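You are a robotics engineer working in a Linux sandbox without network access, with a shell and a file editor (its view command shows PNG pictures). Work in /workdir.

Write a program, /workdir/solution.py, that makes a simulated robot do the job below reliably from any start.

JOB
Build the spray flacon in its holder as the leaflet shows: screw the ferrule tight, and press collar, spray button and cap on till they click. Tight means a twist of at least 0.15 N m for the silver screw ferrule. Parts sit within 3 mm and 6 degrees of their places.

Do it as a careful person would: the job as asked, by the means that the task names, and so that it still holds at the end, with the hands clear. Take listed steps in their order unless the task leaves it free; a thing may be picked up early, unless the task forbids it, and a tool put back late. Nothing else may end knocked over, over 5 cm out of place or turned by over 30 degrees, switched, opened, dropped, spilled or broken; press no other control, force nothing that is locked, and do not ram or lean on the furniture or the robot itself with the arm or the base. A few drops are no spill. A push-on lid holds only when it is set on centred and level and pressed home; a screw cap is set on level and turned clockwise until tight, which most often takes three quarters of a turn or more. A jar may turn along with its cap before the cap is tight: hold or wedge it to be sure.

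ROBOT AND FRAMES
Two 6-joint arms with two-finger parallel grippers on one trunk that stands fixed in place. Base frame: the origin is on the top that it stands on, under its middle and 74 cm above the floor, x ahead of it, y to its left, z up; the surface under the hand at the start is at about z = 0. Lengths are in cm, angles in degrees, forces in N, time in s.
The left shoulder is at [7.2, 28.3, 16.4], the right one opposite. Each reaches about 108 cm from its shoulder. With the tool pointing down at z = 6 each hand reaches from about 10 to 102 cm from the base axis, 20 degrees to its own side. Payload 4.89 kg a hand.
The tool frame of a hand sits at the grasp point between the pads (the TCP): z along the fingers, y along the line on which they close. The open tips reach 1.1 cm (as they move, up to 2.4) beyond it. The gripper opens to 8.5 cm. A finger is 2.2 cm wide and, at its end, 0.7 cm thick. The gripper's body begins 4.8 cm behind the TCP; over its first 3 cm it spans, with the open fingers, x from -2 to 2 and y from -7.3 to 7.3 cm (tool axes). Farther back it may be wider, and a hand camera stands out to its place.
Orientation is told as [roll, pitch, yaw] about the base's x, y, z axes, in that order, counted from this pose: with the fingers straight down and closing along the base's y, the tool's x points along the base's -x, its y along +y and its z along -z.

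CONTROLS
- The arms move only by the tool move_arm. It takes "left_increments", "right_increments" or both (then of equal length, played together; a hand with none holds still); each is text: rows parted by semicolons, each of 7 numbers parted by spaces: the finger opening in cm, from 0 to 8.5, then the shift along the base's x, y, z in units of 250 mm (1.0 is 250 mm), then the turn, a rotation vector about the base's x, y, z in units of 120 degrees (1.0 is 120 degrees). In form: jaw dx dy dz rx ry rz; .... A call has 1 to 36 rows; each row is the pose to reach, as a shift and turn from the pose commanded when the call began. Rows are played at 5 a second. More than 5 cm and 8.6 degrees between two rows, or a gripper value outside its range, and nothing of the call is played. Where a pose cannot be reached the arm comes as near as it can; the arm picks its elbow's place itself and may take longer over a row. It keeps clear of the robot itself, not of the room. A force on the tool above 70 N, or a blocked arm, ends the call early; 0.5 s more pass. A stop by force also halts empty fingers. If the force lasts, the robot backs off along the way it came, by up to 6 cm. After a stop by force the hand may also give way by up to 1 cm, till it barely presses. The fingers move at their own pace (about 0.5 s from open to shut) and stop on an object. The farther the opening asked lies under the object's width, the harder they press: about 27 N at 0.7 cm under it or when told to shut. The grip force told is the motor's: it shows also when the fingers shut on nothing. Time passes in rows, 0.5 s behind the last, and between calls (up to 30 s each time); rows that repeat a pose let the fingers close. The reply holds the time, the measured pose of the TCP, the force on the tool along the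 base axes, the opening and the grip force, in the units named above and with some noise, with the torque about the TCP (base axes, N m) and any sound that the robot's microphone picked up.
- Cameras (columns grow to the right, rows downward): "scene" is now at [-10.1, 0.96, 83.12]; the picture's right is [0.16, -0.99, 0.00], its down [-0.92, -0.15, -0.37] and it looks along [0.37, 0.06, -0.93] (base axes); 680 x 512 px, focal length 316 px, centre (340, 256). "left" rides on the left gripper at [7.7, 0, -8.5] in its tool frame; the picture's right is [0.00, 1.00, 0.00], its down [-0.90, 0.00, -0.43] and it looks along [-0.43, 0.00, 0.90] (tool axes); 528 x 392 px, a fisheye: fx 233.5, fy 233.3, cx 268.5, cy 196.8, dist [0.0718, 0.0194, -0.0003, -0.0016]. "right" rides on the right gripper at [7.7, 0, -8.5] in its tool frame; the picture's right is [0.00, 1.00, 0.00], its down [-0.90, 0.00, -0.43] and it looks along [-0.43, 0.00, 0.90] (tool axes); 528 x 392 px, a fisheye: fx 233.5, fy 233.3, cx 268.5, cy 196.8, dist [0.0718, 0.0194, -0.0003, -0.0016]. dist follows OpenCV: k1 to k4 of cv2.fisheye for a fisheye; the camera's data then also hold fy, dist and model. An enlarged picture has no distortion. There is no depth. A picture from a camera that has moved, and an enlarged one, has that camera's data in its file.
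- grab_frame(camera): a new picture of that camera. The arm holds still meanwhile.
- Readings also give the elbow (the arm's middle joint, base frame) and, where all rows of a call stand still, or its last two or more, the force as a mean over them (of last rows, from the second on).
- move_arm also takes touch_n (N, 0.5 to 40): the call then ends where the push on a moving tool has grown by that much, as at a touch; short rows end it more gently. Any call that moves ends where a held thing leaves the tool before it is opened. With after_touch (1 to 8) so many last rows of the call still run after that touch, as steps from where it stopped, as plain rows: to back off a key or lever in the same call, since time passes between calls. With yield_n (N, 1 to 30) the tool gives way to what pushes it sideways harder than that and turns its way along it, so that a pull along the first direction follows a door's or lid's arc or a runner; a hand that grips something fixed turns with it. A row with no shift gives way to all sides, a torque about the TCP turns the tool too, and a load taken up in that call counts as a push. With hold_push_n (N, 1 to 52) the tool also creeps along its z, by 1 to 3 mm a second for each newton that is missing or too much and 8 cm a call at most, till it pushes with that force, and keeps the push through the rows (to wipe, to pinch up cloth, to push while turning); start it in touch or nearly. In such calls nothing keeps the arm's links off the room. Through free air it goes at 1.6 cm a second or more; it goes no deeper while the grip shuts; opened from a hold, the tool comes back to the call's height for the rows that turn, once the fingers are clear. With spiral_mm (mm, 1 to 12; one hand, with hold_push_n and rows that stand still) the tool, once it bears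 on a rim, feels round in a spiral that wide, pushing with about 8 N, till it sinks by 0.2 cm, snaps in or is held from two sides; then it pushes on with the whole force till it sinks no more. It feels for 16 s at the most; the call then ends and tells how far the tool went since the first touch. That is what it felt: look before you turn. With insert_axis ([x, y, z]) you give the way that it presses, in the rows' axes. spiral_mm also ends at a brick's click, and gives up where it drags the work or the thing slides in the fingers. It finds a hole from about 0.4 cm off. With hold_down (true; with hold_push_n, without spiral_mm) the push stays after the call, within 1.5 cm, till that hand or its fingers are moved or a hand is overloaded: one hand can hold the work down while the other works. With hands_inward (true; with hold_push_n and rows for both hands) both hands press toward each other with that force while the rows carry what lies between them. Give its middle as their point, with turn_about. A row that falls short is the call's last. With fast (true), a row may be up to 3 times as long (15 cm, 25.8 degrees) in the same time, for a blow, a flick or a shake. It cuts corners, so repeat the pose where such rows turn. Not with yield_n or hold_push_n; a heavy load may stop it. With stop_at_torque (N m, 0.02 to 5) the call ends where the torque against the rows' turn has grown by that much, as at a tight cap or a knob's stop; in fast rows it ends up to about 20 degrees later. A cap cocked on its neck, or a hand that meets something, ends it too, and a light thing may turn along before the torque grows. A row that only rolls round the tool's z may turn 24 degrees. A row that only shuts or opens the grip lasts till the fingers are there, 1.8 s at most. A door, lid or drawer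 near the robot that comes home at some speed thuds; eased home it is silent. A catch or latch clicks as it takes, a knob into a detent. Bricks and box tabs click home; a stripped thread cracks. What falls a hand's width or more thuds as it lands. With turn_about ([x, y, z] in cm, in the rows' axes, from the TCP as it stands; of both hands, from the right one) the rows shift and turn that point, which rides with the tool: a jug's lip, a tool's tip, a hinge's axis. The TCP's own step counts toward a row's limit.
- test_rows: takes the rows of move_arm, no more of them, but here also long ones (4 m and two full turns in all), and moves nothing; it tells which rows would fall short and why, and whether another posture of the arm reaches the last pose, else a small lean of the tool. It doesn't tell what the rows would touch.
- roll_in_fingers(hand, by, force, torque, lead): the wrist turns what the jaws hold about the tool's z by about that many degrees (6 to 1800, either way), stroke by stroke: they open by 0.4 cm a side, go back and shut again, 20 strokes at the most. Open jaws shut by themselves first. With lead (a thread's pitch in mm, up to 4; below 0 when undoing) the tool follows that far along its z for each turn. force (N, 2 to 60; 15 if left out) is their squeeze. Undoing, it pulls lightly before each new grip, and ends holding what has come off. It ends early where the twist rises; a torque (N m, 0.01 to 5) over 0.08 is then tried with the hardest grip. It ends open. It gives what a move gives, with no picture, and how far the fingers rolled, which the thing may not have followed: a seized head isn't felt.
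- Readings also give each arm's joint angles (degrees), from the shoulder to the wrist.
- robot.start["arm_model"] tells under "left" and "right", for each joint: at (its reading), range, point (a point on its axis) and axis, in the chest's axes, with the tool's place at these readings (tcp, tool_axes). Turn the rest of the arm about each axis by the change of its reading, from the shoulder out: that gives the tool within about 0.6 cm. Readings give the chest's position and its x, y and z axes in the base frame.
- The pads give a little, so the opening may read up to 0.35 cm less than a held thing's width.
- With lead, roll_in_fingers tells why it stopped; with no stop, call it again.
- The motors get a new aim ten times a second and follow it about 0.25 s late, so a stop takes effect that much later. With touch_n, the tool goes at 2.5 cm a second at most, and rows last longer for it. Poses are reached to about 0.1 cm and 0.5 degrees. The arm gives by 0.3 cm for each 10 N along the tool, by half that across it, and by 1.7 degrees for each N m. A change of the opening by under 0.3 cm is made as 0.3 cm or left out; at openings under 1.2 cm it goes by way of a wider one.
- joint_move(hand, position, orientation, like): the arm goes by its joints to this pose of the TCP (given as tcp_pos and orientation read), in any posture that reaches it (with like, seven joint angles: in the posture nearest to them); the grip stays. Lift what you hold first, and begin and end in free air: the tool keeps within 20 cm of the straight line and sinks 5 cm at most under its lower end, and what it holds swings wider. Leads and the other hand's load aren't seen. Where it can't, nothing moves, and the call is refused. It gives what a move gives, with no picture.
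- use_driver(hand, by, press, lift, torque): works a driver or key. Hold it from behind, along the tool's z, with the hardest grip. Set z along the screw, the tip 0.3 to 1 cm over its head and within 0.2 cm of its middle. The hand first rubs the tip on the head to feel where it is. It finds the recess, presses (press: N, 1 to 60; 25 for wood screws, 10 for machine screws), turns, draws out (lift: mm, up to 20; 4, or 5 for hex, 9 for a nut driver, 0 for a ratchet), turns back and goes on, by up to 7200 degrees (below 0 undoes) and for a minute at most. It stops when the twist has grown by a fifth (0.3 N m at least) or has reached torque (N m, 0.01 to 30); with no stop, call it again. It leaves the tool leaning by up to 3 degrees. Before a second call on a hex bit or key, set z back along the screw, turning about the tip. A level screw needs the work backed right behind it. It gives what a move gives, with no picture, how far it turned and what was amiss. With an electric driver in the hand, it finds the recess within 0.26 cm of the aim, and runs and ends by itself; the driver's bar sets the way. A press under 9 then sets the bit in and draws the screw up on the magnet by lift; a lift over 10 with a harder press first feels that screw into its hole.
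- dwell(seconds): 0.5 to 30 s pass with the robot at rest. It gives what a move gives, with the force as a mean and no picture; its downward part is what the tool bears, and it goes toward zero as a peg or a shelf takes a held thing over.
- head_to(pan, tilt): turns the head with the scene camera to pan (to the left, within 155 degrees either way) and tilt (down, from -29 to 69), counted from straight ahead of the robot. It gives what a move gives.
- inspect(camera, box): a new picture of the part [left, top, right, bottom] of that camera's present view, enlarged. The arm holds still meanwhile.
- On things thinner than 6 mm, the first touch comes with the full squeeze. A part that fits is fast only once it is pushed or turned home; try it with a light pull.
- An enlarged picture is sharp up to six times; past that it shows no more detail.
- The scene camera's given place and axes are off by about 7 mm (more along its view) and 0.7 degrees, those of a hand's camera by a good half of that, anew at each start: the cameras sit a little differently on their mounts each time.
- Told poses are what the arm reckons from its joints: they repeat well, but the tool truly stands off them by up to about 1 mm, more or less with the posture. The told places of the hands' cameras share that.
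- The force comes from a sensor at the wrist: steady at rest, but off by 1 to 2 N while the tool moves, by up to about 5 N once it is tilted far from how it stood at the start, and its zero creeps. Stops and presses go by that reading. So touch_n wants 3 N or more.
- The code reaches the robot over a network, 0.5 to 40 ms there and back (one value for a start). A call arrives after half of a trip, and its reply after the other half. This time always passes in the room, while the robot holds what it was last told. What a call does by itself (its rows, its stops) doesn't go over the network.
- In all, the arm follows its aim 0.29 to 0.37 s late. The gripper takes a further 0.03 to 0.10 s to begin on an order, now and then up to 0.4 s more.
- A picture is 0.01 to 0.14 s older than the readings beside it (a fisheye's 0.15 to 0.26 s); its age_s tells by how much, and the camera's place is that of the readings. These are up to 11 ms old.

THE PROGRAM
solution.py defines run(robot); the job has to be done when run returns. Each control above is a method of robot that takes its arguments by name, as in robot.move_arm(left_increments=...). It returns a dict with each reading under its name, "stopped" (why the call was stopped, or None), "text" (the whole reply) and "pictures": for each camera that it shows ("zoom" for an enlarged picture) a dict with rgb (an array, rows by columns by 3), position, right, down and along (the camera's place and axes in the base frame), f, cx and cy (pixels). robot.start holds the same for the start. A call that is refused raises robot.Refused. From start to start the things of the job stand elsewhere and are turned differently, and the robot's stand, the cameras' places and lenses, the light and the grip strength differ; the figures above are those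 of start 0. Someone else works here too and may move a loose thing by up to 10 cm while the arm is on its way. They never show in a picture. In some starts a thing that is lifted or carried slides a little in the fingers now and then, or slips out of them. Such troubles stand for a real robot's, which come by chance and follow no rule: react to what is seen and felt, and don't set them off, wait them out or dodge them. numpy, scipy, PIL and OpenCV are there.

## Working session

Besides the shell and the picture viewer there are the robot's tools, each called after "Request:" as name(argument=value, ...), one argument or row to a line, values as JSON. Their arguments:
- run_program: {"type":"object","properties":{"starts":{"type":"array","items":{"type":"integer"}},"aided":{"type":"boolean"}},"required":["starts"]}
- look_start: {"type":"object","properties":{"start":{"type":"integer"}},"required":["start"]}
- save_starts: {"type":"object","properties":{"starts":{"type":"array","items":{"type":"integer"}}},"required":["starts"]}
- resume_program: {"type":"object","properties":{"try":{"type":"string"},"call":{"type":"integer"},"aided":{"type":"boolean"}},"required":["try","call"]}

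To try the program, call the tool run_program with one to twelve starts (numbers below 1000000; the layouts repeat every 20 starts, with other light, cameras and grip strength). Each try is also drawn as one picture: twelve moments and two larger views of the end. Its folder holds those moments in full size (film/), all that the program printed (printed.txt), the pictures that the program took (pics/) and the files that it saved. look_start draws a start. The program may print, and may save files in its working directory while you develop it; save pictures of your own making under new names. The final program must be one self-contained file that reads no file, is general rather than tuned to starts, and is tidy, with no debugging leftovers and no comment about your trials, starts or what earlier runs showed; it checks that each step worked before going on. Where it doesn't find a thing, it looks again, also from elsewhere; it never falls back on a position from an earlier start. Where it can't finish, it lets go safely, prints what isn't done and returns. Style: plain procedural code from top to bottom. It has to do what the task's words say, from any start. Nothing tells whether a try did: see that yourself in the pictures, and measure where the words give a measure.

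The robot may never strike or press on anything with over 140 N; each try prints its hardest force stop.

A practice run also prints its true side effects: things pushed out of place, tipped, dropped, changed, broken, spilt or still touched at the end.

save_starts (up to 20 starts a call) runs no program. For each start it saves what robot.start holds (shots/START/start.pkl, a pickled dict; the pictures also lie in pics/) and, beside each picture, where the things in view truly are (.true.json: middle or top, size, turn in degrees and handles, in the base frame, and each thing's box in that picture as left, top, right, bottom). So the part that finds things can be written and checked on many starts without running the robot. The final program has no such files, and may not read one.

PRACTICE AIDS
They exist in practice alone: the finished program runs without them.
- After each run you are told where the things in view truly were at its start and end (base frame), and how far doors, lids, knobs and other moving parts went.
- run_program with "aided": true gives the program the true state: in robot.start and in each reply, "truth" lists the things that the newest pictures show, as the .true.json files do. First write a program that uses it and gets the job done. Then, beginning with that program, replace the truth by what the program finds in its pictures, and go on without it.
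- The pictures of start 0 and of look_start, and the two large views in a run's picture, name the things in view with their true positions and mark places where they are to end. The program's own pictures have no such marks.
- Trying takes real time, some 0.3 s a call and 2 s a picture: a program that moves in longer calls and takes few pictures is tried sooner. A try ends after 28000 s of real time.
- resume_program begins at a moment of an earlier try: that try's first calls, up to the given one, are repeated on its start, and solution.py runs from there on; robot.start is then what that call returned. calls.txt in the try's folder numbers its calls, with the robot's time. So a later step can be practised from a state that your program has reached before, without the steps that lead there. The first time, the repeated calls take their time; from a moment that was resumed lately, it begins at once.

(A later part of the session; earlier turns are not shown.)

```bash
cd /workdir && cat src/d_detect.py src/f_find.py src/f_tilted.py
```

```text
# ---------------------------------------------------------------- finding things

def tints(view):
    """Each pixel's colour against the table's, which is the commonest green in the picture."""
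    if 'tints' not in view:
        red, green, blue = cv2.split(np.log(cv2.GaussianBlur(view['rgb'].astype(np.float32), (0, 0), 1.2) + 1))
        values = np.dstack([(red + blue) / 2 - green, (red - blue) / 2, green])
        sample = values[::3, ::3].reshape(-1, 3)
        sample = sample[(sample[:, 0] < -.06) & (abs(sample[:, 1]) < .2)]
        table = np.array([-.12, 0, 5])
        for span in (1, .04, .025):
            near = sample[abs(sample[:, :2] - table[:2]).max(1) < span]
            if len(near) > 50:
                table = np.median(near, axis=0)
        view['tints'] = (values - table).astype(np.float32)
        # In glare the table's green is cut off, and a shiny thing turns white.
        view['tints'][(green > np.log(236)) & (green - np.maximum(red, blue) > .03), 0] = 0
        view['white'] = np.minimum(red, green) > np.log(245)
        view['tints'][view['white'], 2] += .3
        less_green, warmer, brighter = cv2.split(view['tints'])
        view['table'] = (np.hypot(less_green / .045, warmer / .09) < 1) & (brighter > -1.1)
    return view['tints']


def coloured(view, name):
    values = tints(view)
    return np.any([cv2.inRange(values, *zip(*ranges)) for ranges in COLOURS[name]], axis=0)


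def silhouette(view, things, grow=0.):
    """The pixels that the things cover, each grown by so many centimetres."""
    mask = np.zeros(view['rgb'].shape[:2], np.uint8)
    for name, middle, rotation in things:
        for low, high, a, b, corner, solid in SHAPES[name]:
            xy = outline(a + grow, b + grow, corner + grow, radius(name) / 3)[0]
            local = np.vstack([np.c_[xy, np.full(len(xy), z - length(name) / 2)] for z in (low - grow, high + grow)])
            pixels = project(view, local @ rotation.T + middle)
            if solid and abs(pixels).max() < 3000:
                cv2.fillConvexPoly(mask, cv2.convexHull(np.rint(pixels).astype(np.int32)), 1)
    return mask > 0


def hidden(view, others):
    """The pixels that other things cover, except where something has fallen on the holder's base plate."""
    covered = silhouette(view, others, .3)
    if STATE['upset']:
        _, middle, rotation = THINGS['holder']
        above = [('socket', middle, rotation)] + [thing for thing in others if thing[0] != 'holder']
        ledge = silhouette(view, [THINGS['holder']], .3) & ~silhouette(view, above, .15)
        if ledge.any():
            unlike = abs(tints(view) - np.median(tints(view)[ledge], axis=0))
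            covered &= ~ledge | np.all(unlike < (.05, .07, .35), axis=2)
    return covered


def floor(point):
    """The height of what a fallen part rests on at a point: the table or the holder's base plate."""
    return LEDGE * (STATE['upset'] and inside(THINGS['holder'], np.r_[point[:2], LEDGE / 2]))


def table_grid(step):
    x, y = np.meshgrid(np.arange(-10, 75, step), np.arange(-65, 65, step), indexing='ij')
    return np.dstack([x, y, 0 * x])


def mapped(kind, points):
    """Which of the points the survey has mapped as cluttered, or as unknown: out of sight or behind clutter."""
    cells = np.clip(np.rint(points - table_grid(1.)[0, 0])[..., :2], 0, np.subtract(STATE[kind].shape, 1)).astype(int)
    return STATE[kind][cells[..., 0], cells[..., 1]]


def ruled_out(thing):
    """Whether a part that the survey showed elsewhere would be in clutter, or far off on unknown ground."""
    name, middle, _ = thing
    if name not in STATE['surveyed']:
        return False
    far = np.linalg.norm(middle - STATE['surveyed'][name][1]) > 13
    return np.mean(mapped('cluttered', surface(thing)) | (far & mapped('unknown', surface(thing)))) > .2


def quality(view, thing, covered):
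    """How well edges, colour and the bare table round it agree with a thing: 0 to 1."""
    body = silhouette(view, [thing])
    around = silhouette(view, [thing], 1.) & ~silhouette(view, [thing], .35) & ~covered
    if (body & ~covered).sum() < max(20, .5 * body.sum()) or ruled_out(thing):
        return 0
    colour = coloured(view, thing[0])[body & ~covered].mean()
    bare = (view['table'][around].sum() + view['white'][around].sum() / 2) / (around.sum() + 1)
    return edge_score(view, thing) * min(1, colour / .5) * min(1, (.5 if floor(thing[1]) else bare) / .65)


def flat_freedom(thing):
    """Sliding on the table, and turning on it where that changes the look."""
    symmetric = is_round(thing[0]) and abs(thing[2][2, 2]) > .99
    return np.diag([1, 1, 0, 0, 0, 20])[[0, 1] if symmetric else [0, 1, 5]]


def locate(view, thing, reach, others):
    """The fit and exact place of a thing that is within reach of where it is expected."""
    freedom = flat_freedom(thing)
    thing = search(view, thing, reach, (-6, -3, 0, 3, 6) if len(freedom) > 2 else (0,), others)[1]
    return refine(view, thing, freedom, others)


def rough_fits(view, rest, point, reach, others):
    """A thing resting in a certain way near a point: its best fit, as (score, thing), in each quarter turn."""
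    name, middle, rotation = rest
    hub = rotation @ bulk(name)
    ray = point - view['eye']
    middle = view['eye'] + ray * (((middle + hub - view['eye'])[2] + floor(point)) / ray[2]) - hub
    standing = abs(rotation[2, 2]) > .99
    yaws = np.arange(0, 180 if standing else 360, 5 if name == 'pump' else 11.25)
    quarters = [[0]] if standing and is_round(name) else np.split(yaws, 2 if standing else 4)
    return [search(view, (name, middle, rotation), reach, quarter, others) for quarter in quarters]


def detect(view, rest, others):
    """The likeliest places in a picture of a thing that rests in a certain way, as (quality, thing)."""
    name = rest[0]
    covered = hidden(view, others)
    grid = table_grid(.25) + [0, 0, .3 if name in ('stand', 'holder') else rest[1][2]]
    pixels = project(view, grid)
    size = 4 * min(radius(name), 4)
    own = lookup(view, coloured(view, name) & ~covered, pixels).astype(np.float32)
    clutter, shown = (cv2.GaussianBlur(lookup(view, mask, pixels).astype(np.float32), (0, 0), 1.5 * size + 2)
                      for mask in (~view['table'] & ~covered, ~covered))
    response = (cv2.GaussianBlur(own, (0, 0), size / 2) - clutter / (shown + 1e-3)) * in_picture(view, pixels, 4)
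    found = []
    for _ in range(4):
        peak = np.unravel_index(response.argmax(), response.shape)
        if response[peak] < .06:
            break
        response[np.linalg.norm(grid - grid[peak], axis=2) < radius(name) + .8] = 0
        point = np.r_[grid[peak][:2], (rest[1] + rest[2] @ bulk(name))[2]]
        thing = max(rough_fits(view, rest, point, .5 * radius(name) + .4, ()), key=lambda fit: fit[0])[1]
        thing = locate(view, thing, .35, ())[1]
        found.append((quality(view, thing, covered), thing))
    return sorted(found, key=lambda item: -item[0])


def evidence(view, thing, others):
    """What speaks for a thing in a picture: edges found count for it, edges missed against it."""
    pixels, support = edge_support(view, thing, others)
    apart = np.linalg.norm(pixels[:, None] - pixels, axis=2) / (radius(thing[0]) / 9 * scale(view, thing[1]))
    return float(((support - .3) / np.exp(-apart ** 2).sum(1)).sum()) / 40


def likeliest_rest(view, thing, others):
    """A part that may have fallen over, resting in the way that the picture bears out best."""
    name, middle, rotation = thing
    point = middle + rotation @ bulk(name)
    reach = max(.5 * radius(name) + .3, .25 * length(name))
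    rough = [fit[1] for rest in rests(name) for fit in rough_fits(view, rest, point, reach, others)]
    fits = [locate(view, fit, .4, others)[1] for fit in rough + [thing]]
    return max(fits, key=lambda fit: evidence(view, fit, others))


def fit_mount(views, thing, mount, others):
    """The camera's mounting error and the place of a fixed thing, from several pictures of it."""
    sightings = [locate(view, search(remount(view, mount), thing, 2., others=others)[1], .4, others)[1]
                 for view in views]
    thing = thing[0], np.mean([seen[1] for seen in sightings], axis=0), thing[2]
    for reach in (.2, .2, .12, .08, .06):
        marked = []
        for view, seen in zip(views, sightings):
            points, tangents = edges(seen, remount(view, mount)['eye'], others)
            marks = edge_marks(view, points, tangents, max(1.5, reach * scale(view, thing[1])))
            marked.append((view, (points - seen[1]) @ seen[2], marks))

        def residuals(x):
            _, middle, rotation = shifted(thing, [x[6], x[7], 0, 0, 0, x[8]])
            rows = np.concatenate([misfit(remount(view, x[:6]), points @ rotation.T + middle, marks)
                                   for view, points, marks in marked]) / (6 * reach)
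            return np.r_[6 * reach * np.sign(rows) * np.sqrt(np.log1p(rows ** 2)), 3 * x[:6]]

        x = least_squares(residuals, np.r_[mount, 0, 0, 0], max_nfev=30).x
        mount, thing = x[:6], shifted(thing, [x[6], x[7], 0, 0, 0, x[8]])
        sightings = [thing] * len(views)
    return np.mean([edge_score(remount(view, mount), thing, others) for view in views]), mount, thing


# ---------------------------------------------------------------- looking round

def all_but(*names):
    return [thing for name, thing in THINGS.items() if name not in names]


def yaw_of(thing):
    """The direction of a standing thing's long side, or that in which a lying thing's foot points."""
    rotation = thing[2]
    x, y, _ = rotation[:, 0] if abs(rotation[2, 2]) > .7 else -rotation[:, 2]
    return np.degrees(np.arctan2(y, x))


def upright(thing):
    return thing[2][2, 2] > .95


def overviews(places, height):
    """Pictures from above those of the places that the working hand can get to, one after the other."""
    for x, y in places:
        pose = np.array([x, y, height, 0, 0.])
        if reachable(route(pose)) and travel(pose, jaw=8.5):
            yield look(np.array([x - 2, y, 0]), 125)


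def risen_clear(pose, jaw, name):
    """A pose for looking at a part, raised till the hand has room there."""
    columns = obstacles(name)
    while crowding(hand_balls(STATE['hand'], pose, jaw), columns) > 1.2 and pose[2] < 30:
        pose = raised(pose, 2)
    return pose


def viewpoints(name, turns):
    """Stops where the hand is and then with the hand turned by each of the angles."""
    start = arm()['pose']
    yield
    for turned in turns:
        yaw = within_wrist(STATE['hand'], start, start[3] + turned)
        if yaw is None:
            continue
        pose = risen_clear(np.r_[start[:3], yaw, 0], arm()['jaw'], name)
        if reachable(route(pose)) and travel(pose):
            yield


def best_sighting(views, name):
    """Where the pictures agree best that a thing is, or None; places where it was missed count less."""
    ways, least = (rests(name), .36) if STATE['upset'] else (rests(name)[:1], .42)
    found = [item for view in views for rest in ways for item in detect(view, rest, all_but(name) + view['robot'])]
    found = [(score - .1 * sum(np.linalg.norm(thing[1] - place) < 1.5 for place in STATE['missed']), thing)
             for score, thing in found]
    found = [(score, thing) for score, thing in found if score > least]

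    def support(item):
        return item[0] + .15 * sum(s for s, t in found if np.linalg.norm(t[1] - item[1][1]) < 1.5)

    return max(found, key=support)[1] if found else None


def calibrate():
    """Measures the holder and the working hand's camera together, from four sides."""
    holder = THINGS['holder']
    x, y = holder[1][:2]
    views = []
    for dx, dy, yaw in ((-2, -5, 0), (-2, 5, 0), (0, 0, 90), (0, 0, -90)):
        point = np.array([x + dx, y + dy, max(15, stack_top() + 6)])
        if not travel([*point, heading(STATE['hand'], point) + wrap(yaw - heading(STATE['hand'], point)), 0], 8.5):
            continue
        views.append(look(holder[1], 85))
    if len(views) < 3:
        raise RuntimeError('the holder cannot be reached')
    fits = [fit_mount(views, holder, np.array([0, 0, depth, 0, 0, 0]), all_but('holder'))
            for depth in (-1.4, -.7, 0, .7)]
    _, mount, holder = max(fits, key=lambda fit: fit[0])
    score, mount, holder = fit_mount(views, holder, mount, all_but('holder'))
    if score < .5:
        raise RuntimeError('the holder is not seen clearly')
    arm()['mount'] = mount
    arm()['holder'] = THINGS['holder'] = holder


def survey():
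    """Finds the holder, the pump's stand and the loose parts, and maps everything else."""
    views = STATE['overviews'] = list(overviews(SURVEY, 36))
    for name in ('holder', 'sleeve', 'cap', 'plate', 'collar', 'insert', 'stand', 'flacon', 'ferrule', 'button'):
        thing = best_sighting(views, name)
        if thing is not None:
            THINGS[name] = thing
        elif name in ('holder', 'stand'):
            search_for(name)
        if name == 'stand':
            THINGS['pump'] = pump_in_stand()
        if name == 'holder':
            map_clutter(all_but())
            calibrate()
            for view in views:
                remount(view, arm()['mount'])
    STATE['surveyed'] = dict(THINGS)
    map_clutter(all_but())
    switch_to(other_hand())
    calibrate()


def pump_in_stand():
    return 'pump', np.r_[THINGS['stand'][1][:2], PUMP_FOOT + length('pump') / 2], np.eye(3)


def perch(name, point):
    """The part on its seat or in its stand, if a point is above that; else None."""
    places = [shifted(seated(name), [0, 0, CATCHES.get(name, 0), 0, 0, 0])] + [pump_in_stand()] * (name == 'pump')
    return next((thing for thing in places if np.linalg.norm(thing[1][:2] - point[:2]) < 1.5), None)


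def search_for(name):
    """Looks for a thing whose place is not known: first under the hand, then everywhere with both hands."""
    THINGS.pop(name, None)
    here = arm()['pose'][:2]
    places = [here] + sorted(SURVEY + WIDER_SURVEY, key=lambda place: np.linalg.norm(place - here))
    for hand in (STATE['hand'], other_hand()):
        switch_to(hand)
        for count, view in enumerate(overviews(places, 28)):
            STATE['upset'] |= count > 3
            thing = best_sighting([view], name)
            if thing is not None:
                THINGS[name] = thing
                if name not in STATE['surveyed']:
                    map_clutter([thing, *STATE['surveyed'].values()])
                return
            if count == 4 and name in ORDER and find_askew(name, THINGS['holder'][1]):
                return
    raise RuntimeError('the %s is not to be found' % name)


def sight(view, name):
    """A part's exact place in a close picture, where it is expected or elsewhere, as (quality, thing)."""
    thing = THINGS[name]
    if name == 'pump' and np.linalg.norm(thing[1][:2] - THINGS['stand'][1][:2]) < 1.5:
        THINGS['stand'] = locate(view, THINGS['stand'], 1., all_but('stand', name))[1]
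    others = all_but(name) + view['robot']
    if perch(name, thing[1]):
        lifts = np.arange(0, 2.1, .4) if STATE['upset'] else [0]
        reach = .5 if name == 'pump' else .25
        fits = [locate(view, shifted(perch(name, thing[1]), [0, 0, lift, 0, 0, 0]), reach, others) for lift in lifts]
        score, thing = max(fits, key=lambda fit: fit[0] - .03 * fit[1][1][2])
        return score * (score > .35 + .08 * STATE['upset'] * len(STATE['failed'])), thing
    covered = hidden(view, others)

    def settled(thing):
        thing = likeliest_rest(view, thing, others) if STATE['upset'] else locate(view, thing, .8, others)[1]
        return quality(view, thing, covered), thing

    score, thing = settled(thing)
    elsewhere = best_sighting([view], name) if score < .42 else None
    return max((score, thing), settled(elsewhere), key=lambda fit: fit[0]) if elsewhere else (score, thing)


def flower_direction(view, cap):
    """The direction of the petal of the cap's flower that is nearest to the one assumed."""
    angles = np.radians(np.arange(0, 360, 3))
    rings = np.array([np.c_[r * np.cos(angles), r * np.sin(angles), 0 * angles] for r in (.7, .8, .9)])
    points = rings + cap[1] + [0, 0, length('cap') / 2]
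    wave = (lookup(view, view['root'][..., 1], project(view, points)) * np.exp(6j * angles)).mean()
    if abs(wave) < .15:
        return None
    return yaw_of(cap) + wrap(np.degrees(np.angle(wave)) / 6 - yaw_of(cap), 60)


def nozzle_direction(view, button):
    """The direction of the light nozzle on the button's side, or None if it faces away."""
    _, middle, _ = button
    towards = view['eye'] - middle
    angles = np.degrees(np.arctan2(towards[1], towards[0])) + np.arange(-75, 76)
    light = view['root'].min(2)

    def band(z, spread):
        around = np.radians(angles[:, None] + np.linspace(-spread, spread, 5))
        points = np.dstack([.7 * np.cos(around), .7 * np.sin(around), np.full(around.shape, z - .66)]) + middle
        return lookup(view, light, project(view, points)).mean(1)

    contrast = (band(.82, 7) + band(.95, 14) + band(1.06, 7)) / 3 - np.maximum(band(.4, 10), band(.55, 10))
    if contrast.max() < 1.:
        return None
    peak = (contrast > contrast.max() / 2) & (abs(angles - angles[contrast.argmax()]) < 30)
    angle = np.average(angles[peak], weights=contrast[peak])
    return angle if abs(angle - angles.mean()) < 52 else None


MARKS = {'button': nozzle_direction, 'cap': flower_direction}


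# ---------------------------------------------------------------- fallen parts that rest askew on other things

def discount(view, things):
    """Leaves the edges of known things out of a picture's edge directions."""
    points, tangents = map(np.vstack, zip(*[edges(thing, view['eye'], things) for thing in things]))
    points, tangents = np.vstack([points + s * tangents for s in (-.25, 0, .25)]), np.vstack([tangents] * 3)
    pixels = project(view, points)
    shown = in_picture(view, pixels)
    known = np.zeros(view['rgb'].shape[:2], complex)
    known[tuple(np.rint(pixels[shown]).astype(int).T[::-1])] = (normals(view, points, tangents)[shown] @ [1, 1j]) ** 2
    apart, nearest = distance_transform_edt(known == 0, return_indices=True)
    view.update(known=(apart, known[tuple(nearest)]), bend={})


def presence(view, name):
    """For each pixel whether a part may be seen there: a little for its colour, much against it for bare table."""
    own = coloured(view, name)
    for thing in all_but(name) + view['robot']:
        body = silhouette(view, [thing], .2)
        if own[body].sum() > body.sum() / 2:
            own &= ~body
    return .2 * own - (view['table'] & ~own)


def cell_values(volume, middles, points):
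    """A volume's quarter-centimetre cells at the points round each of the middles."""
    strides = np.array(volume.strides) // volume.itemsize
    index = [np.rint(4 * p[:, :volume.ndim]).astype(int) @ strides for p in (middles, points)]
    return volume.take(np.add.outer(*index), mode='clip')


def rotations(name):
    """Rotations spread evenly over all that look different; tall parts are never on their heads."""
    return [turn('ZYZ', [137.5 * k, np.degrees(np.arccos(1 - k / 74.5)), roll - 137.5 * k])
            for k in range(112 if length(name) > 8 else 150) for roll in range(0, 1 if is_round(name) else 180, 18)]


def agreement(views, thing, changes, blur):
    """How well the pictures' edges agree with a thing after each of many small shifts and turns."""
    score = 0
    for view in views:
        points, tangents = (rows[::2] for rows in edges(thing, view['eye']))
        direction = (normals(view, points, tangents) @ [1, -1j]) ** 2
        moved = points + changes[:, None, :3] + np.cross(np.radians(changes[:, None, 3:]), points - thing[1])
        field = bend_map(view, blur * scale(view, thing[1]))
        score += (lookup(view, field, project(view, moved)) * direction).real.mean(1) / len(views)
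    return score


def polish(views, thing):
    """Fits a thing that is free to shift and turn in every way to several pictures, as (score, thing)."""
    steps = np.random.default_rng(0).normal(size=(7, 200, 6)) * [.3, .3, .3, 6, 6, 6]
    for changes, blur, size in zip(steps, (.3, .3, .2, .15, .1, .1, .07), (1, .7, .5, .35, .25, .15, .1)):
        best = np.argsort(-agreement(views, thing, size * changes, blur))[:6]
        thing = shifted(thing, size * changes[best].mean(0))
    return agreement(views, thing, np.zeros((1, 6)), blur)[0], thing


def likeliest_pose(views, name, point):
    """Tries a part in every rotation, dropped onto what is known round a point; the best fit as (score, thing)."""
    corner = np.r_[point[:2] - 16, 0]
    cells = np.stack(np.mgrid[:32:.25, :32:.25, :24:.25], -1) + corner
    near = [thing for thing in all_but(name) if np.linalg.norm(thing[1] - point) < 20]
    relief = (np.any([inside(thing, cells) for thing in near], axis=0) * cells[..., 2]).max(2)
    hull = np.mean([lookup(view, presence(view, name), project(view, cells)) for view in views], axis=0)
    hull -= mapped('cluttered', cells[:, :, :1])
    places = cells[::2, ::2, 0].reshape(-1, 3)
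    places = places[np.linalg.norm((places - point)[:, :2], axis=1) < 9]
    shape = 'labelled flacon' if name == 'flacon' else name
    skin = surface((name, np.zeros(3), np.eye(3)))
    core = .85 * skin[np.linspace(0, len(skin) - 1, 40).astype(int)]

    def filling(middles, rotation):
        return cell_values(hull, middles - corner, core @ rotation.T).mean(1)

    borne = []
    for rotation in rotations(name):
        points = skin @ rotation.T
        middles = np.c_[places[:, :2], (cell_values(relief, places - corner, points) - points[:, 2]).max(1)]
        borne.append((rotation, middles, filling(middles, rotation)))
    least = max(fill.max() for _, _, fill in borne) - .3
    fits = []
    for rotation, middles, fill in (option for option in borne if option[2].max() > least):
        middles, fill = middles[fill > least], fill[fill > least]
        changes = np.pad(middles - middles.mean(0), ((0, 0), (0, 3)))
        scores = fill / 2 + agreement(views, (shape, middles.mean(0), rotation), changes, .3)
        fits.append((scores.max(), (shape, middles[scores.argmax()], rotation)))
    for count in (50, 5):
        fits = [polish(views, thing) for _, thing in sorted(fits, key=lambda fit: -fit[0])[:count]]
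        fits = [(score + filling(thing[1][None], thing[2])[0] / 2, thing) for score, thing in fits]
    score, thing = max(fits, key=lambda fit: fit[0])
    return score, (name, *thing[1:])


def find_askew(name, point):
    """Looks from three sides for a part that rests in any way near a point; True if it is found."""
    views = []
    for turned in (-120, 0, 120):
        pose = risen_clear(np.r_[point[:2], stack_top() + 13, heading(STATE['hand'], point) + turned, 0], 8.5, name)
        if reachable(route(pose)) and travel(pose, jaw=8.5):
            views.append(look(point, 110))
            discount(views[-1], all_but(name))
    if len(views) < 2:
        return False
    score, thing = likeliest_pose(views, name, point)
    if score < (.38 if name == 'flacon' else .52):
        return False
    THINGS[name] = thing
    return True
```

```bash
cd /workdir && cat src/g_pick.py
```

```text
# ---------------------------------------------------------------- picking up

def pad_prism(name):
    """The prism of a part on which the pads bear."""
    return max((p for p in SHAPES[name] if p[5] and p[1] > TIPS[name] + .1), key=lambda p: p[2])


def ways_across(thing):
    """The yaws at which the fingers close squarely on a part, as (yaw, width between the pads, cost)."""
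    name, _, rotation = thing
    prism = pad_prism(name) if upright(thing) else max(SHAPES[name], key=lambda p: p[2])
    if is_round(name):
        yaws = range(0, 360, 15) if abs(rotation[2, 2]) > .95 else yaw_of(thing) + np.array([0, 180])
        return [(yaw, 2 * prism[2], 0) for yaw in yaws]
    costs = 2 * abs(rotation[2]) + [.8 * upright(thing), 0, 0]
    return [(np.degrees(np.arctan2(-x, y)) + half, 2 * prism[2 + axis], costs[axis])
            for axis, (x, y, z) in enumerate(rotation.T[:2]) if abs(z) < .75 for half in (0, 180)]


def grasp_pose(thing, yaw, width, pitch=0, after=0):
    """The hand's pose on a part; its fingers also stay off the table if it sets it down at the pitch after."""
    name, middle, rotation = thing
    axes = frame([0, 0, 0, yaw, pitch])[1]
    if upright(thing) and not pitch:
        tips = middle + [0, 0, TIPS[name] - length(name) / 2]
    else:
        low, high = pad_prism(name)[:2]
        tips = middle + (.35 * low + .65 * high - length(name) / 2) * rotation[:, 2] + 1.2 * axes[:, 2]
        for up in (axes @ frame([0, 0, 0, yaw, p])[1][2] for p in (after, pitch)):
            lowest = tips @ up - 1.15 * abs(axes[:, 0] @ up)
            tips = tips + up * max(0, (surface(thing) @ up).min() + .25 - lowest)
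    return np.r_[tips - tip_reach(width) * axes[:, 2], yaw, pitch]


def rated(hand, pose, width, columns):
    """A pose as (cost, pose), with a yaw that the wrist allows; it costs by crowding, stretch and failures near it."""
    position, axes = frame(pose)
    wrist = position - 24 * axes[:, 2]
    yaw = within_wrist(hand, wrist, pose[3])
    if yaw is None:
        return np.inf, pose
    pose = np.r_[position, yaw, pose[4]]
    stretch = abs(np.linalg.norm(wrist[:2] - ARMS[hand]['base']) - 52)
    awkward = max(0, stretch - 18) / 20 + 2 * (stretch > 30)
    awkward += 2 * sum(np.linalg.norm((pose - failed) * [1, 1, 1, .08, .2]) < 2 for failed in STATE['failed'])
    balls = hand_balls(hand, pose, width + 1.4)
    return crowding(balls, columns) + awkward if gap(balls, columns[1]) > -2.5 else np.inf, pose


def grasps(hand, thing, columns, tipping=False):
    """The ways to take a part as (cost, pose, width, pitch to set it down at), the best first.

    Tipping ones take it aslant, so that it can be set down up to a quarter turn nearer to upright.
    The smallest parts, which aslant fingers hardly reach, are tipped less and topple the rest of the way.
    """
    options = []
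    share = .72 if thing[0] in ('insert', 'button') else 1
    for yaw, width, cost in ways_across(thing):
        x, _, z = thing[2][:, 2] @ turn('z', yaw)
        lean = np.degrees(np.arctan2(x, z))
        if tipping:
            tips = np.array([lean] if abs(lean) < 135 else [-90, 90]) * share
            pitches = [(15 + tip / 2, 15 - tip / 2, 0) for tip in tips]
        else:
            pitches = [(pitch, pitch, (pitch != 0) * 2.5 + abs(pitch) / 50) for pitch in (0, -25, 30, 50)]
        for pitch, after, extra in pitches:
            strain, pose = rated(hand, grasp_pose(thing, yaw, width, pitch, after), width, columns)
            options.append((cost + extra + strain + abs(pose[3] - ARMS[hand]['pose'][3]) / 1000, pose, width, after))
    return sorted((option for option in options if option[0] < np.inf), key=lambda option: option[0])


def hover_over(pose, thing):
    return at_height(pose, max(pose[2] + 3, surface(thing)[:, 2].max() + 5.5))


def choose_grasp(thing, nozzle=None):
    """The best grasp that an arm can reach; given a nozzle's direction, it prefers the camera on that side.

    The other arm takes over where it does clearly better.
    """
    columns = obstacles(thing[0])
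    options = []
    for hand in ARMS:
        for cost, pose, width, _ in grasps(hand, thing, columns):
            if nozzle is not None:
                aside = abs(wrap(pose[3] + 180 - nozzle))
                cost += aside / 100 + (aside > 35)
            options.append((cost + .7 * (hand != STATE['hand']), hand, pose, width))
    options.sort(key=lambda option: option[0])
    for low, high in ((0, 1), (1, 3), (3, 6)):
        band = [option for option in options if low <= option[0] - options[0][0] < high]
        for hand in dict.fromkeys(option[1] for option in band):
            switch_to(hand)
            for _, _, pose, width in (option for option in band if option[1] == hand):
                if reachable(route(hover_over(pose, thing)) + [pose]):
                    return pose, width
    raise RuntimeError('the %s is out of reach' % thing[0])


def approach(name):
    """Brings a hand over a part and measures the part from there; returns the grasp's pose and width."""
    STATE['missed'] = []
    for _ in range(10):
        if name not in THINGS:
            search_for(name)
        expected = THINGS[name]
        pose, width = choose_grasp(expected)
        travel(risen_clear(hover_over(pose, expected), width + 1.4, name), jaw=width + 1.4)
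        score, thing = 0, None
        for _ in viewpoints(name, (120, -120)):
            score, thing = max((score, thing), sight(look(expected[1], 110), name), key=lambda fit: fit[0])
            if score > .42:
                break
        in_doubt = score < .24 if perch(name, expected[1]) else leaning(expected) and (score < .42 or STATE['failed'])
        if STATE['upset'] and in_doubt and find_askew(name, expected[1]):
            return choose_grasp(THINGS[name])
        if score < .24:
            STATE['missed'].append(THINGS.pop(name)[1])
            continue
        THINGS[name] = thing
        turned = 0 if is_round(name) and abs(thing[2][2, 2]) > .95 else wrap(yaw_of(thing) - yaw_of(expected), 180)
        same_rest = abs(thing[2][2] - expected[2][2]).max() < .3
        if same_rest and np.linalg.norm(thing[1] - expected[1]) < 1.2 and abs(turned) < 12:
            return grasp_pose(thing, pose[3] + turned, width, pose[4], pose[4]), width
    raise RuntimeError('the %s cannot be made out' % name)


def holds(width, slack=.4):
    return abs(reading('grip_width') - width) < slack and reading('grip_force') > 8


def close_look(thing):
    return look(thing[1], int(np.clip(20 * max(radius(thing[0]), length(thing[0]) / 2) + 25, 44, 120)))


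def between_fingers(thing):
    """The part as a picture shows it between the open fingers, or None if it is not there."""
    score, seen = locate(close_look(thing), thing, .3, all_but(thing[0]) + fingers())
    return seen if score > .3 and np.linalg.norm(seen[1] - thing[1]) < .4 else None


def close_on(thing, pose, width, roughly=False):
    """Goes down to a grasp and shuts the fingers; True if they hold the part.

    A part that has fallen is taken roughly: with a wider opening, and from where a fingertip lands beside it.
    """
    columns = obstacles(thing[0])[0]
    wider = (width + 3, width + 2.2) if roughly else ()
    jaw = next((w for w in wider if gap(hand_balls(STATE['hand'], raised(pose, LEDGE), w), columns) > .2), width + 1.4)
    above = max(pose[2], surface(thing)[:, 2].max() + tip_reach(width)) + .6 + roughly
    seen = None
    if travel(at_height(pose, above), jaw):
        if move([pose], step=.5, hold=2, touch_n=6):
            seen = between_fingers(thing) or roughly and thing
        elif roughly and arm()['pose'][2] < pose[2] + LEDGE:
            seen = move([raised(arm()['pose'], .15)]) and thing
    if seen:
        move(jaw=0, hold=2)
        if holds(width, .6 * width if roughly else .4):
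            name, middle, rotation = seen
            position, turned = measured()
            STATE.update(held=(name, (middle - position) @ turned * [1, 0, 1], turned.T @ rotation), taken_at=pose,
                         width=float(reading('grip_width')) if roughly else width, failed=[])
            del THINGS[name]
            return True
        move(jaw=jaw, hold=2)
    STATE['failed'].append(pose)
    move([hover_over(arm()['pose'], thing)])
    return False


def in_hand():
    position, rotation = measured()
    name, middle, turned = STATE['held']
    return name, position + rotation @ middle, rotation @ turned


def still_held():
    """False if the part has left the fingers; it may then have dropped onto its seat or into its stand."""
    if STATE['held'] and not holds(STATE['width']):
        name, middle, _ = in_hand()
        print('The %s has slipped out of the fingers.' % name)
        STATE.update(held=None, upset=True)
        if perch(name, middle):
            THINGS[name] = perch(name, middle)
    return STATE['held'] is not None


def let_go():
    """Opens the fingers where the part stands and lifts them clear of it."""
    thing = THINGS[STATE['held'][0]] = in_hand()
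    STATE['held'] = None
    move(jaw=STATE['width'] + 1.4, hold=2)
    glide([at_height(arm()['pose'], max(arm()['pose'][2], surface(thing)[:, 2].max()) + 4.5)])


# ---------------------------------------------------------------- setting down and standing up

def settings(hand, held, start, width, pitch, columns):
    """The poses that set a part down at a pitch on free table, the upright pump in its stand; the best first."""
    name = held[0]
    tilt = carried([0, 0, 0, 0, pitch], held)[2][2, 2]
    if name == 'pump' and tilt > .95:
        places = [np.r_[THINGS['stand'][1][:2], PUMP_FOOT]]
        columns = obstacles('stand', name)
    else:
        places = [np.r_[place, 0] for place in free_places(6) or free_places(4)
                  if np.linalg.norm(place - start[:2]) > 3]
    options = []
    for yaw in range(0, 360, 30):
        thing = carried([0, 0, 0, yaw, pitch], held)
        foot = np.r_[thing[1][:2], surface(thing)[:, 2].min()]
        for place in places:
            cost, pose = rated(hand, np.r_[place - foot, yaw, pitch], width, columns)
            if cost > 1.1:
                continue
            if abs(tilt) < .7 and pitch == start[4]:
                cost += min([2] + [option[0] for option in grasps(hand, carried(pose, held), columns, True)])
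            options.append((cost + np.linalg.norm((pose - start) * [1, 1, 0, .3, 0]) / 200, pose))
    return [pose for _, pose in sorted(options, key=lambda option: option[0])]


def set_down(pose):
    """Lowers the held part till it is borne, and lets go."""
    name = STATE['held'][0]
    if travel(raised(pose, 9 if name == 'pump' else 1.5)) and still_held():
        for force in (4, 7):
            if arm()['pose'][2] > pose[2] + .4 and still_held():
                move([raised(pose, -1)], step=.3, touch_n=force)
        if still_held():
            let_go()
            THINGS[name] = shifted(THINGS[name], [0, 0, -surface(THINGS[name])[:, 2].min(), 0, 0, 0])
            THINGS[name] = perch(name, THINGS[name][1]) or THINGS[name]


def relocate(hand, thing, options):
    """Takes a part in the first of the ways that has room to set it down again; False if none has."""
    name, middle, rotation = thing
    columns = obstacles(name)
    for _, grasp, width, pitch in options:
        position, axes = frame(grasp)
        ends = settings(hand, (name, (middle - position) @ axes, axes.T @ rotation), grasp, width, pitch, columns)
        if not ends:
            continue
        switch_to(hand)
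        way_in = route(hover_over(grasp, thing)) + [grasp]
        if not reachable(way_in):
            continue
        end = next((end for end in ends[:20] if reachable(way_in + route(end, raised(grasp, 4)))), None)
        if end is None:
            continue
        if close_on(thing, grasp, width, STATE['upset']):
            move([raised(grasp, 4)], step=2)
            if still_held():
                set_down(end)
        return True
    return False


def open_end_checked(thing):
    """The button or cap, turned end for end if the end that faces the camera is not the one assumed."""
    name, middle, rotation = thing
    pose = arm()['pose']
    if abs(rotation[2, 2]) < .7:
        travel(pose - np.r_[turn('z', pose[3]) @ [4, 0, 0], 0, 0])
    view = look(middle, 70)
    facing = np.sign((view['eye'] - middle) @ rotation[:, 2])
    ring = np.c_[np.cos(range(25)), np.sin(range(25)), np.zeros(25)]
    bore, ratio = OPEN_ENDS[name]
    inner, rim = (np.median(lookup(view, view['root'].mean(2), project(view, face @ rotation.T + middle)))
                  for r in (bore, .85 * radius(name)) for face in [r * ring + [0, 0, facing * length(name) / 2]])
    if (inner < ratio * rim) == (facing > 0):
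        thing = name, middle, rotation @ turn('x', 180)
    return refine(view, thing, flat_freedom(thing), all_but(name))[1]


def leaning(thing):
    """Whether a part that may have fallen is so near to another thing that it may rest against it."""
    balls = np.pad(surface(thing), ((0, 0), (0, 1)))
    return STATE['upset'] and not perch(thing[0], thing[1]) and gap(balls, obstacles(thing[0])[0]) < .6


def rearrange(name, pose, width):
    """Tips a part towards upright; where there is no room for that, carries it into the open as it is."""
    thing = THINGS[name]
    if not upright(thing) and not leaning(thing):
        for hand in (STATE['hand'], other_hand()):
            if relocate(hand, thing, [way for way in grasps(hand, thing, obstacles(name), True)[:4] if way[0] < .8]):
                return
        pose, width = choose_grasp(thing)
    if not relocate(STATE['hand'], thing, [(0, pose, width, pose[4])]):
        raise RuntimeError('there is no room to set the %s down' % name)


def find_mark(name):
    """Sets the standing button's or cap's rotation by its nozzle or its flower."""
    for _ in viewpoints(name, (120, -120, 60, -60, 180)):
        view = look(THINGS[name][1], 44)
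        thing = locate(view, (name, THINGS[name][1], np.eye(3)), .3, all_but(name))[1]
        angle = MARKS[name](view, thing)
        if angle is not None:
            THINGS[name] = name, THINGS[name][1], turn('z', angle)
            return True
    return False


def on_thread():
    """Whether the held part is the ferrule on the neck, which would take the flacon along if it were lifted."""
    name, middle, _ = in_hand()
    return name == 'ferrule' and np.linalg.norm(middle - seated(name)[1]) < .9


def pick_up(name):
    """Takes a part from above, upright; False if this go did not end with it in the fingers."""
    pose, width = approach(name)
    if name in OPEN_ENDS and (STATE['upset'] or not upright(THINGS[name])):
        THINGS[name] = open_end_checked(THINGS[name])
    ready = upright(THINGS[name]) and not leaning(THINGS[name])
    if ready and not pose[4] and name in MARKS:
        if not find_mark(name):
            STATE['upset'] = True
            return False
        if name == 'button':
            pose, width = choose_grasp(THINGS[name], yaw_of(THINGS[name]))
    if pose[4] or not ready:
        rearrange(name, pose, width)
        return False
    if not close_on(THINGS[name], pose, width):
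        return False
    if not on_thread():
        move([raised(pose, 9 if name == 'pump' else 1.5)], step=2)
    return still_held()
```

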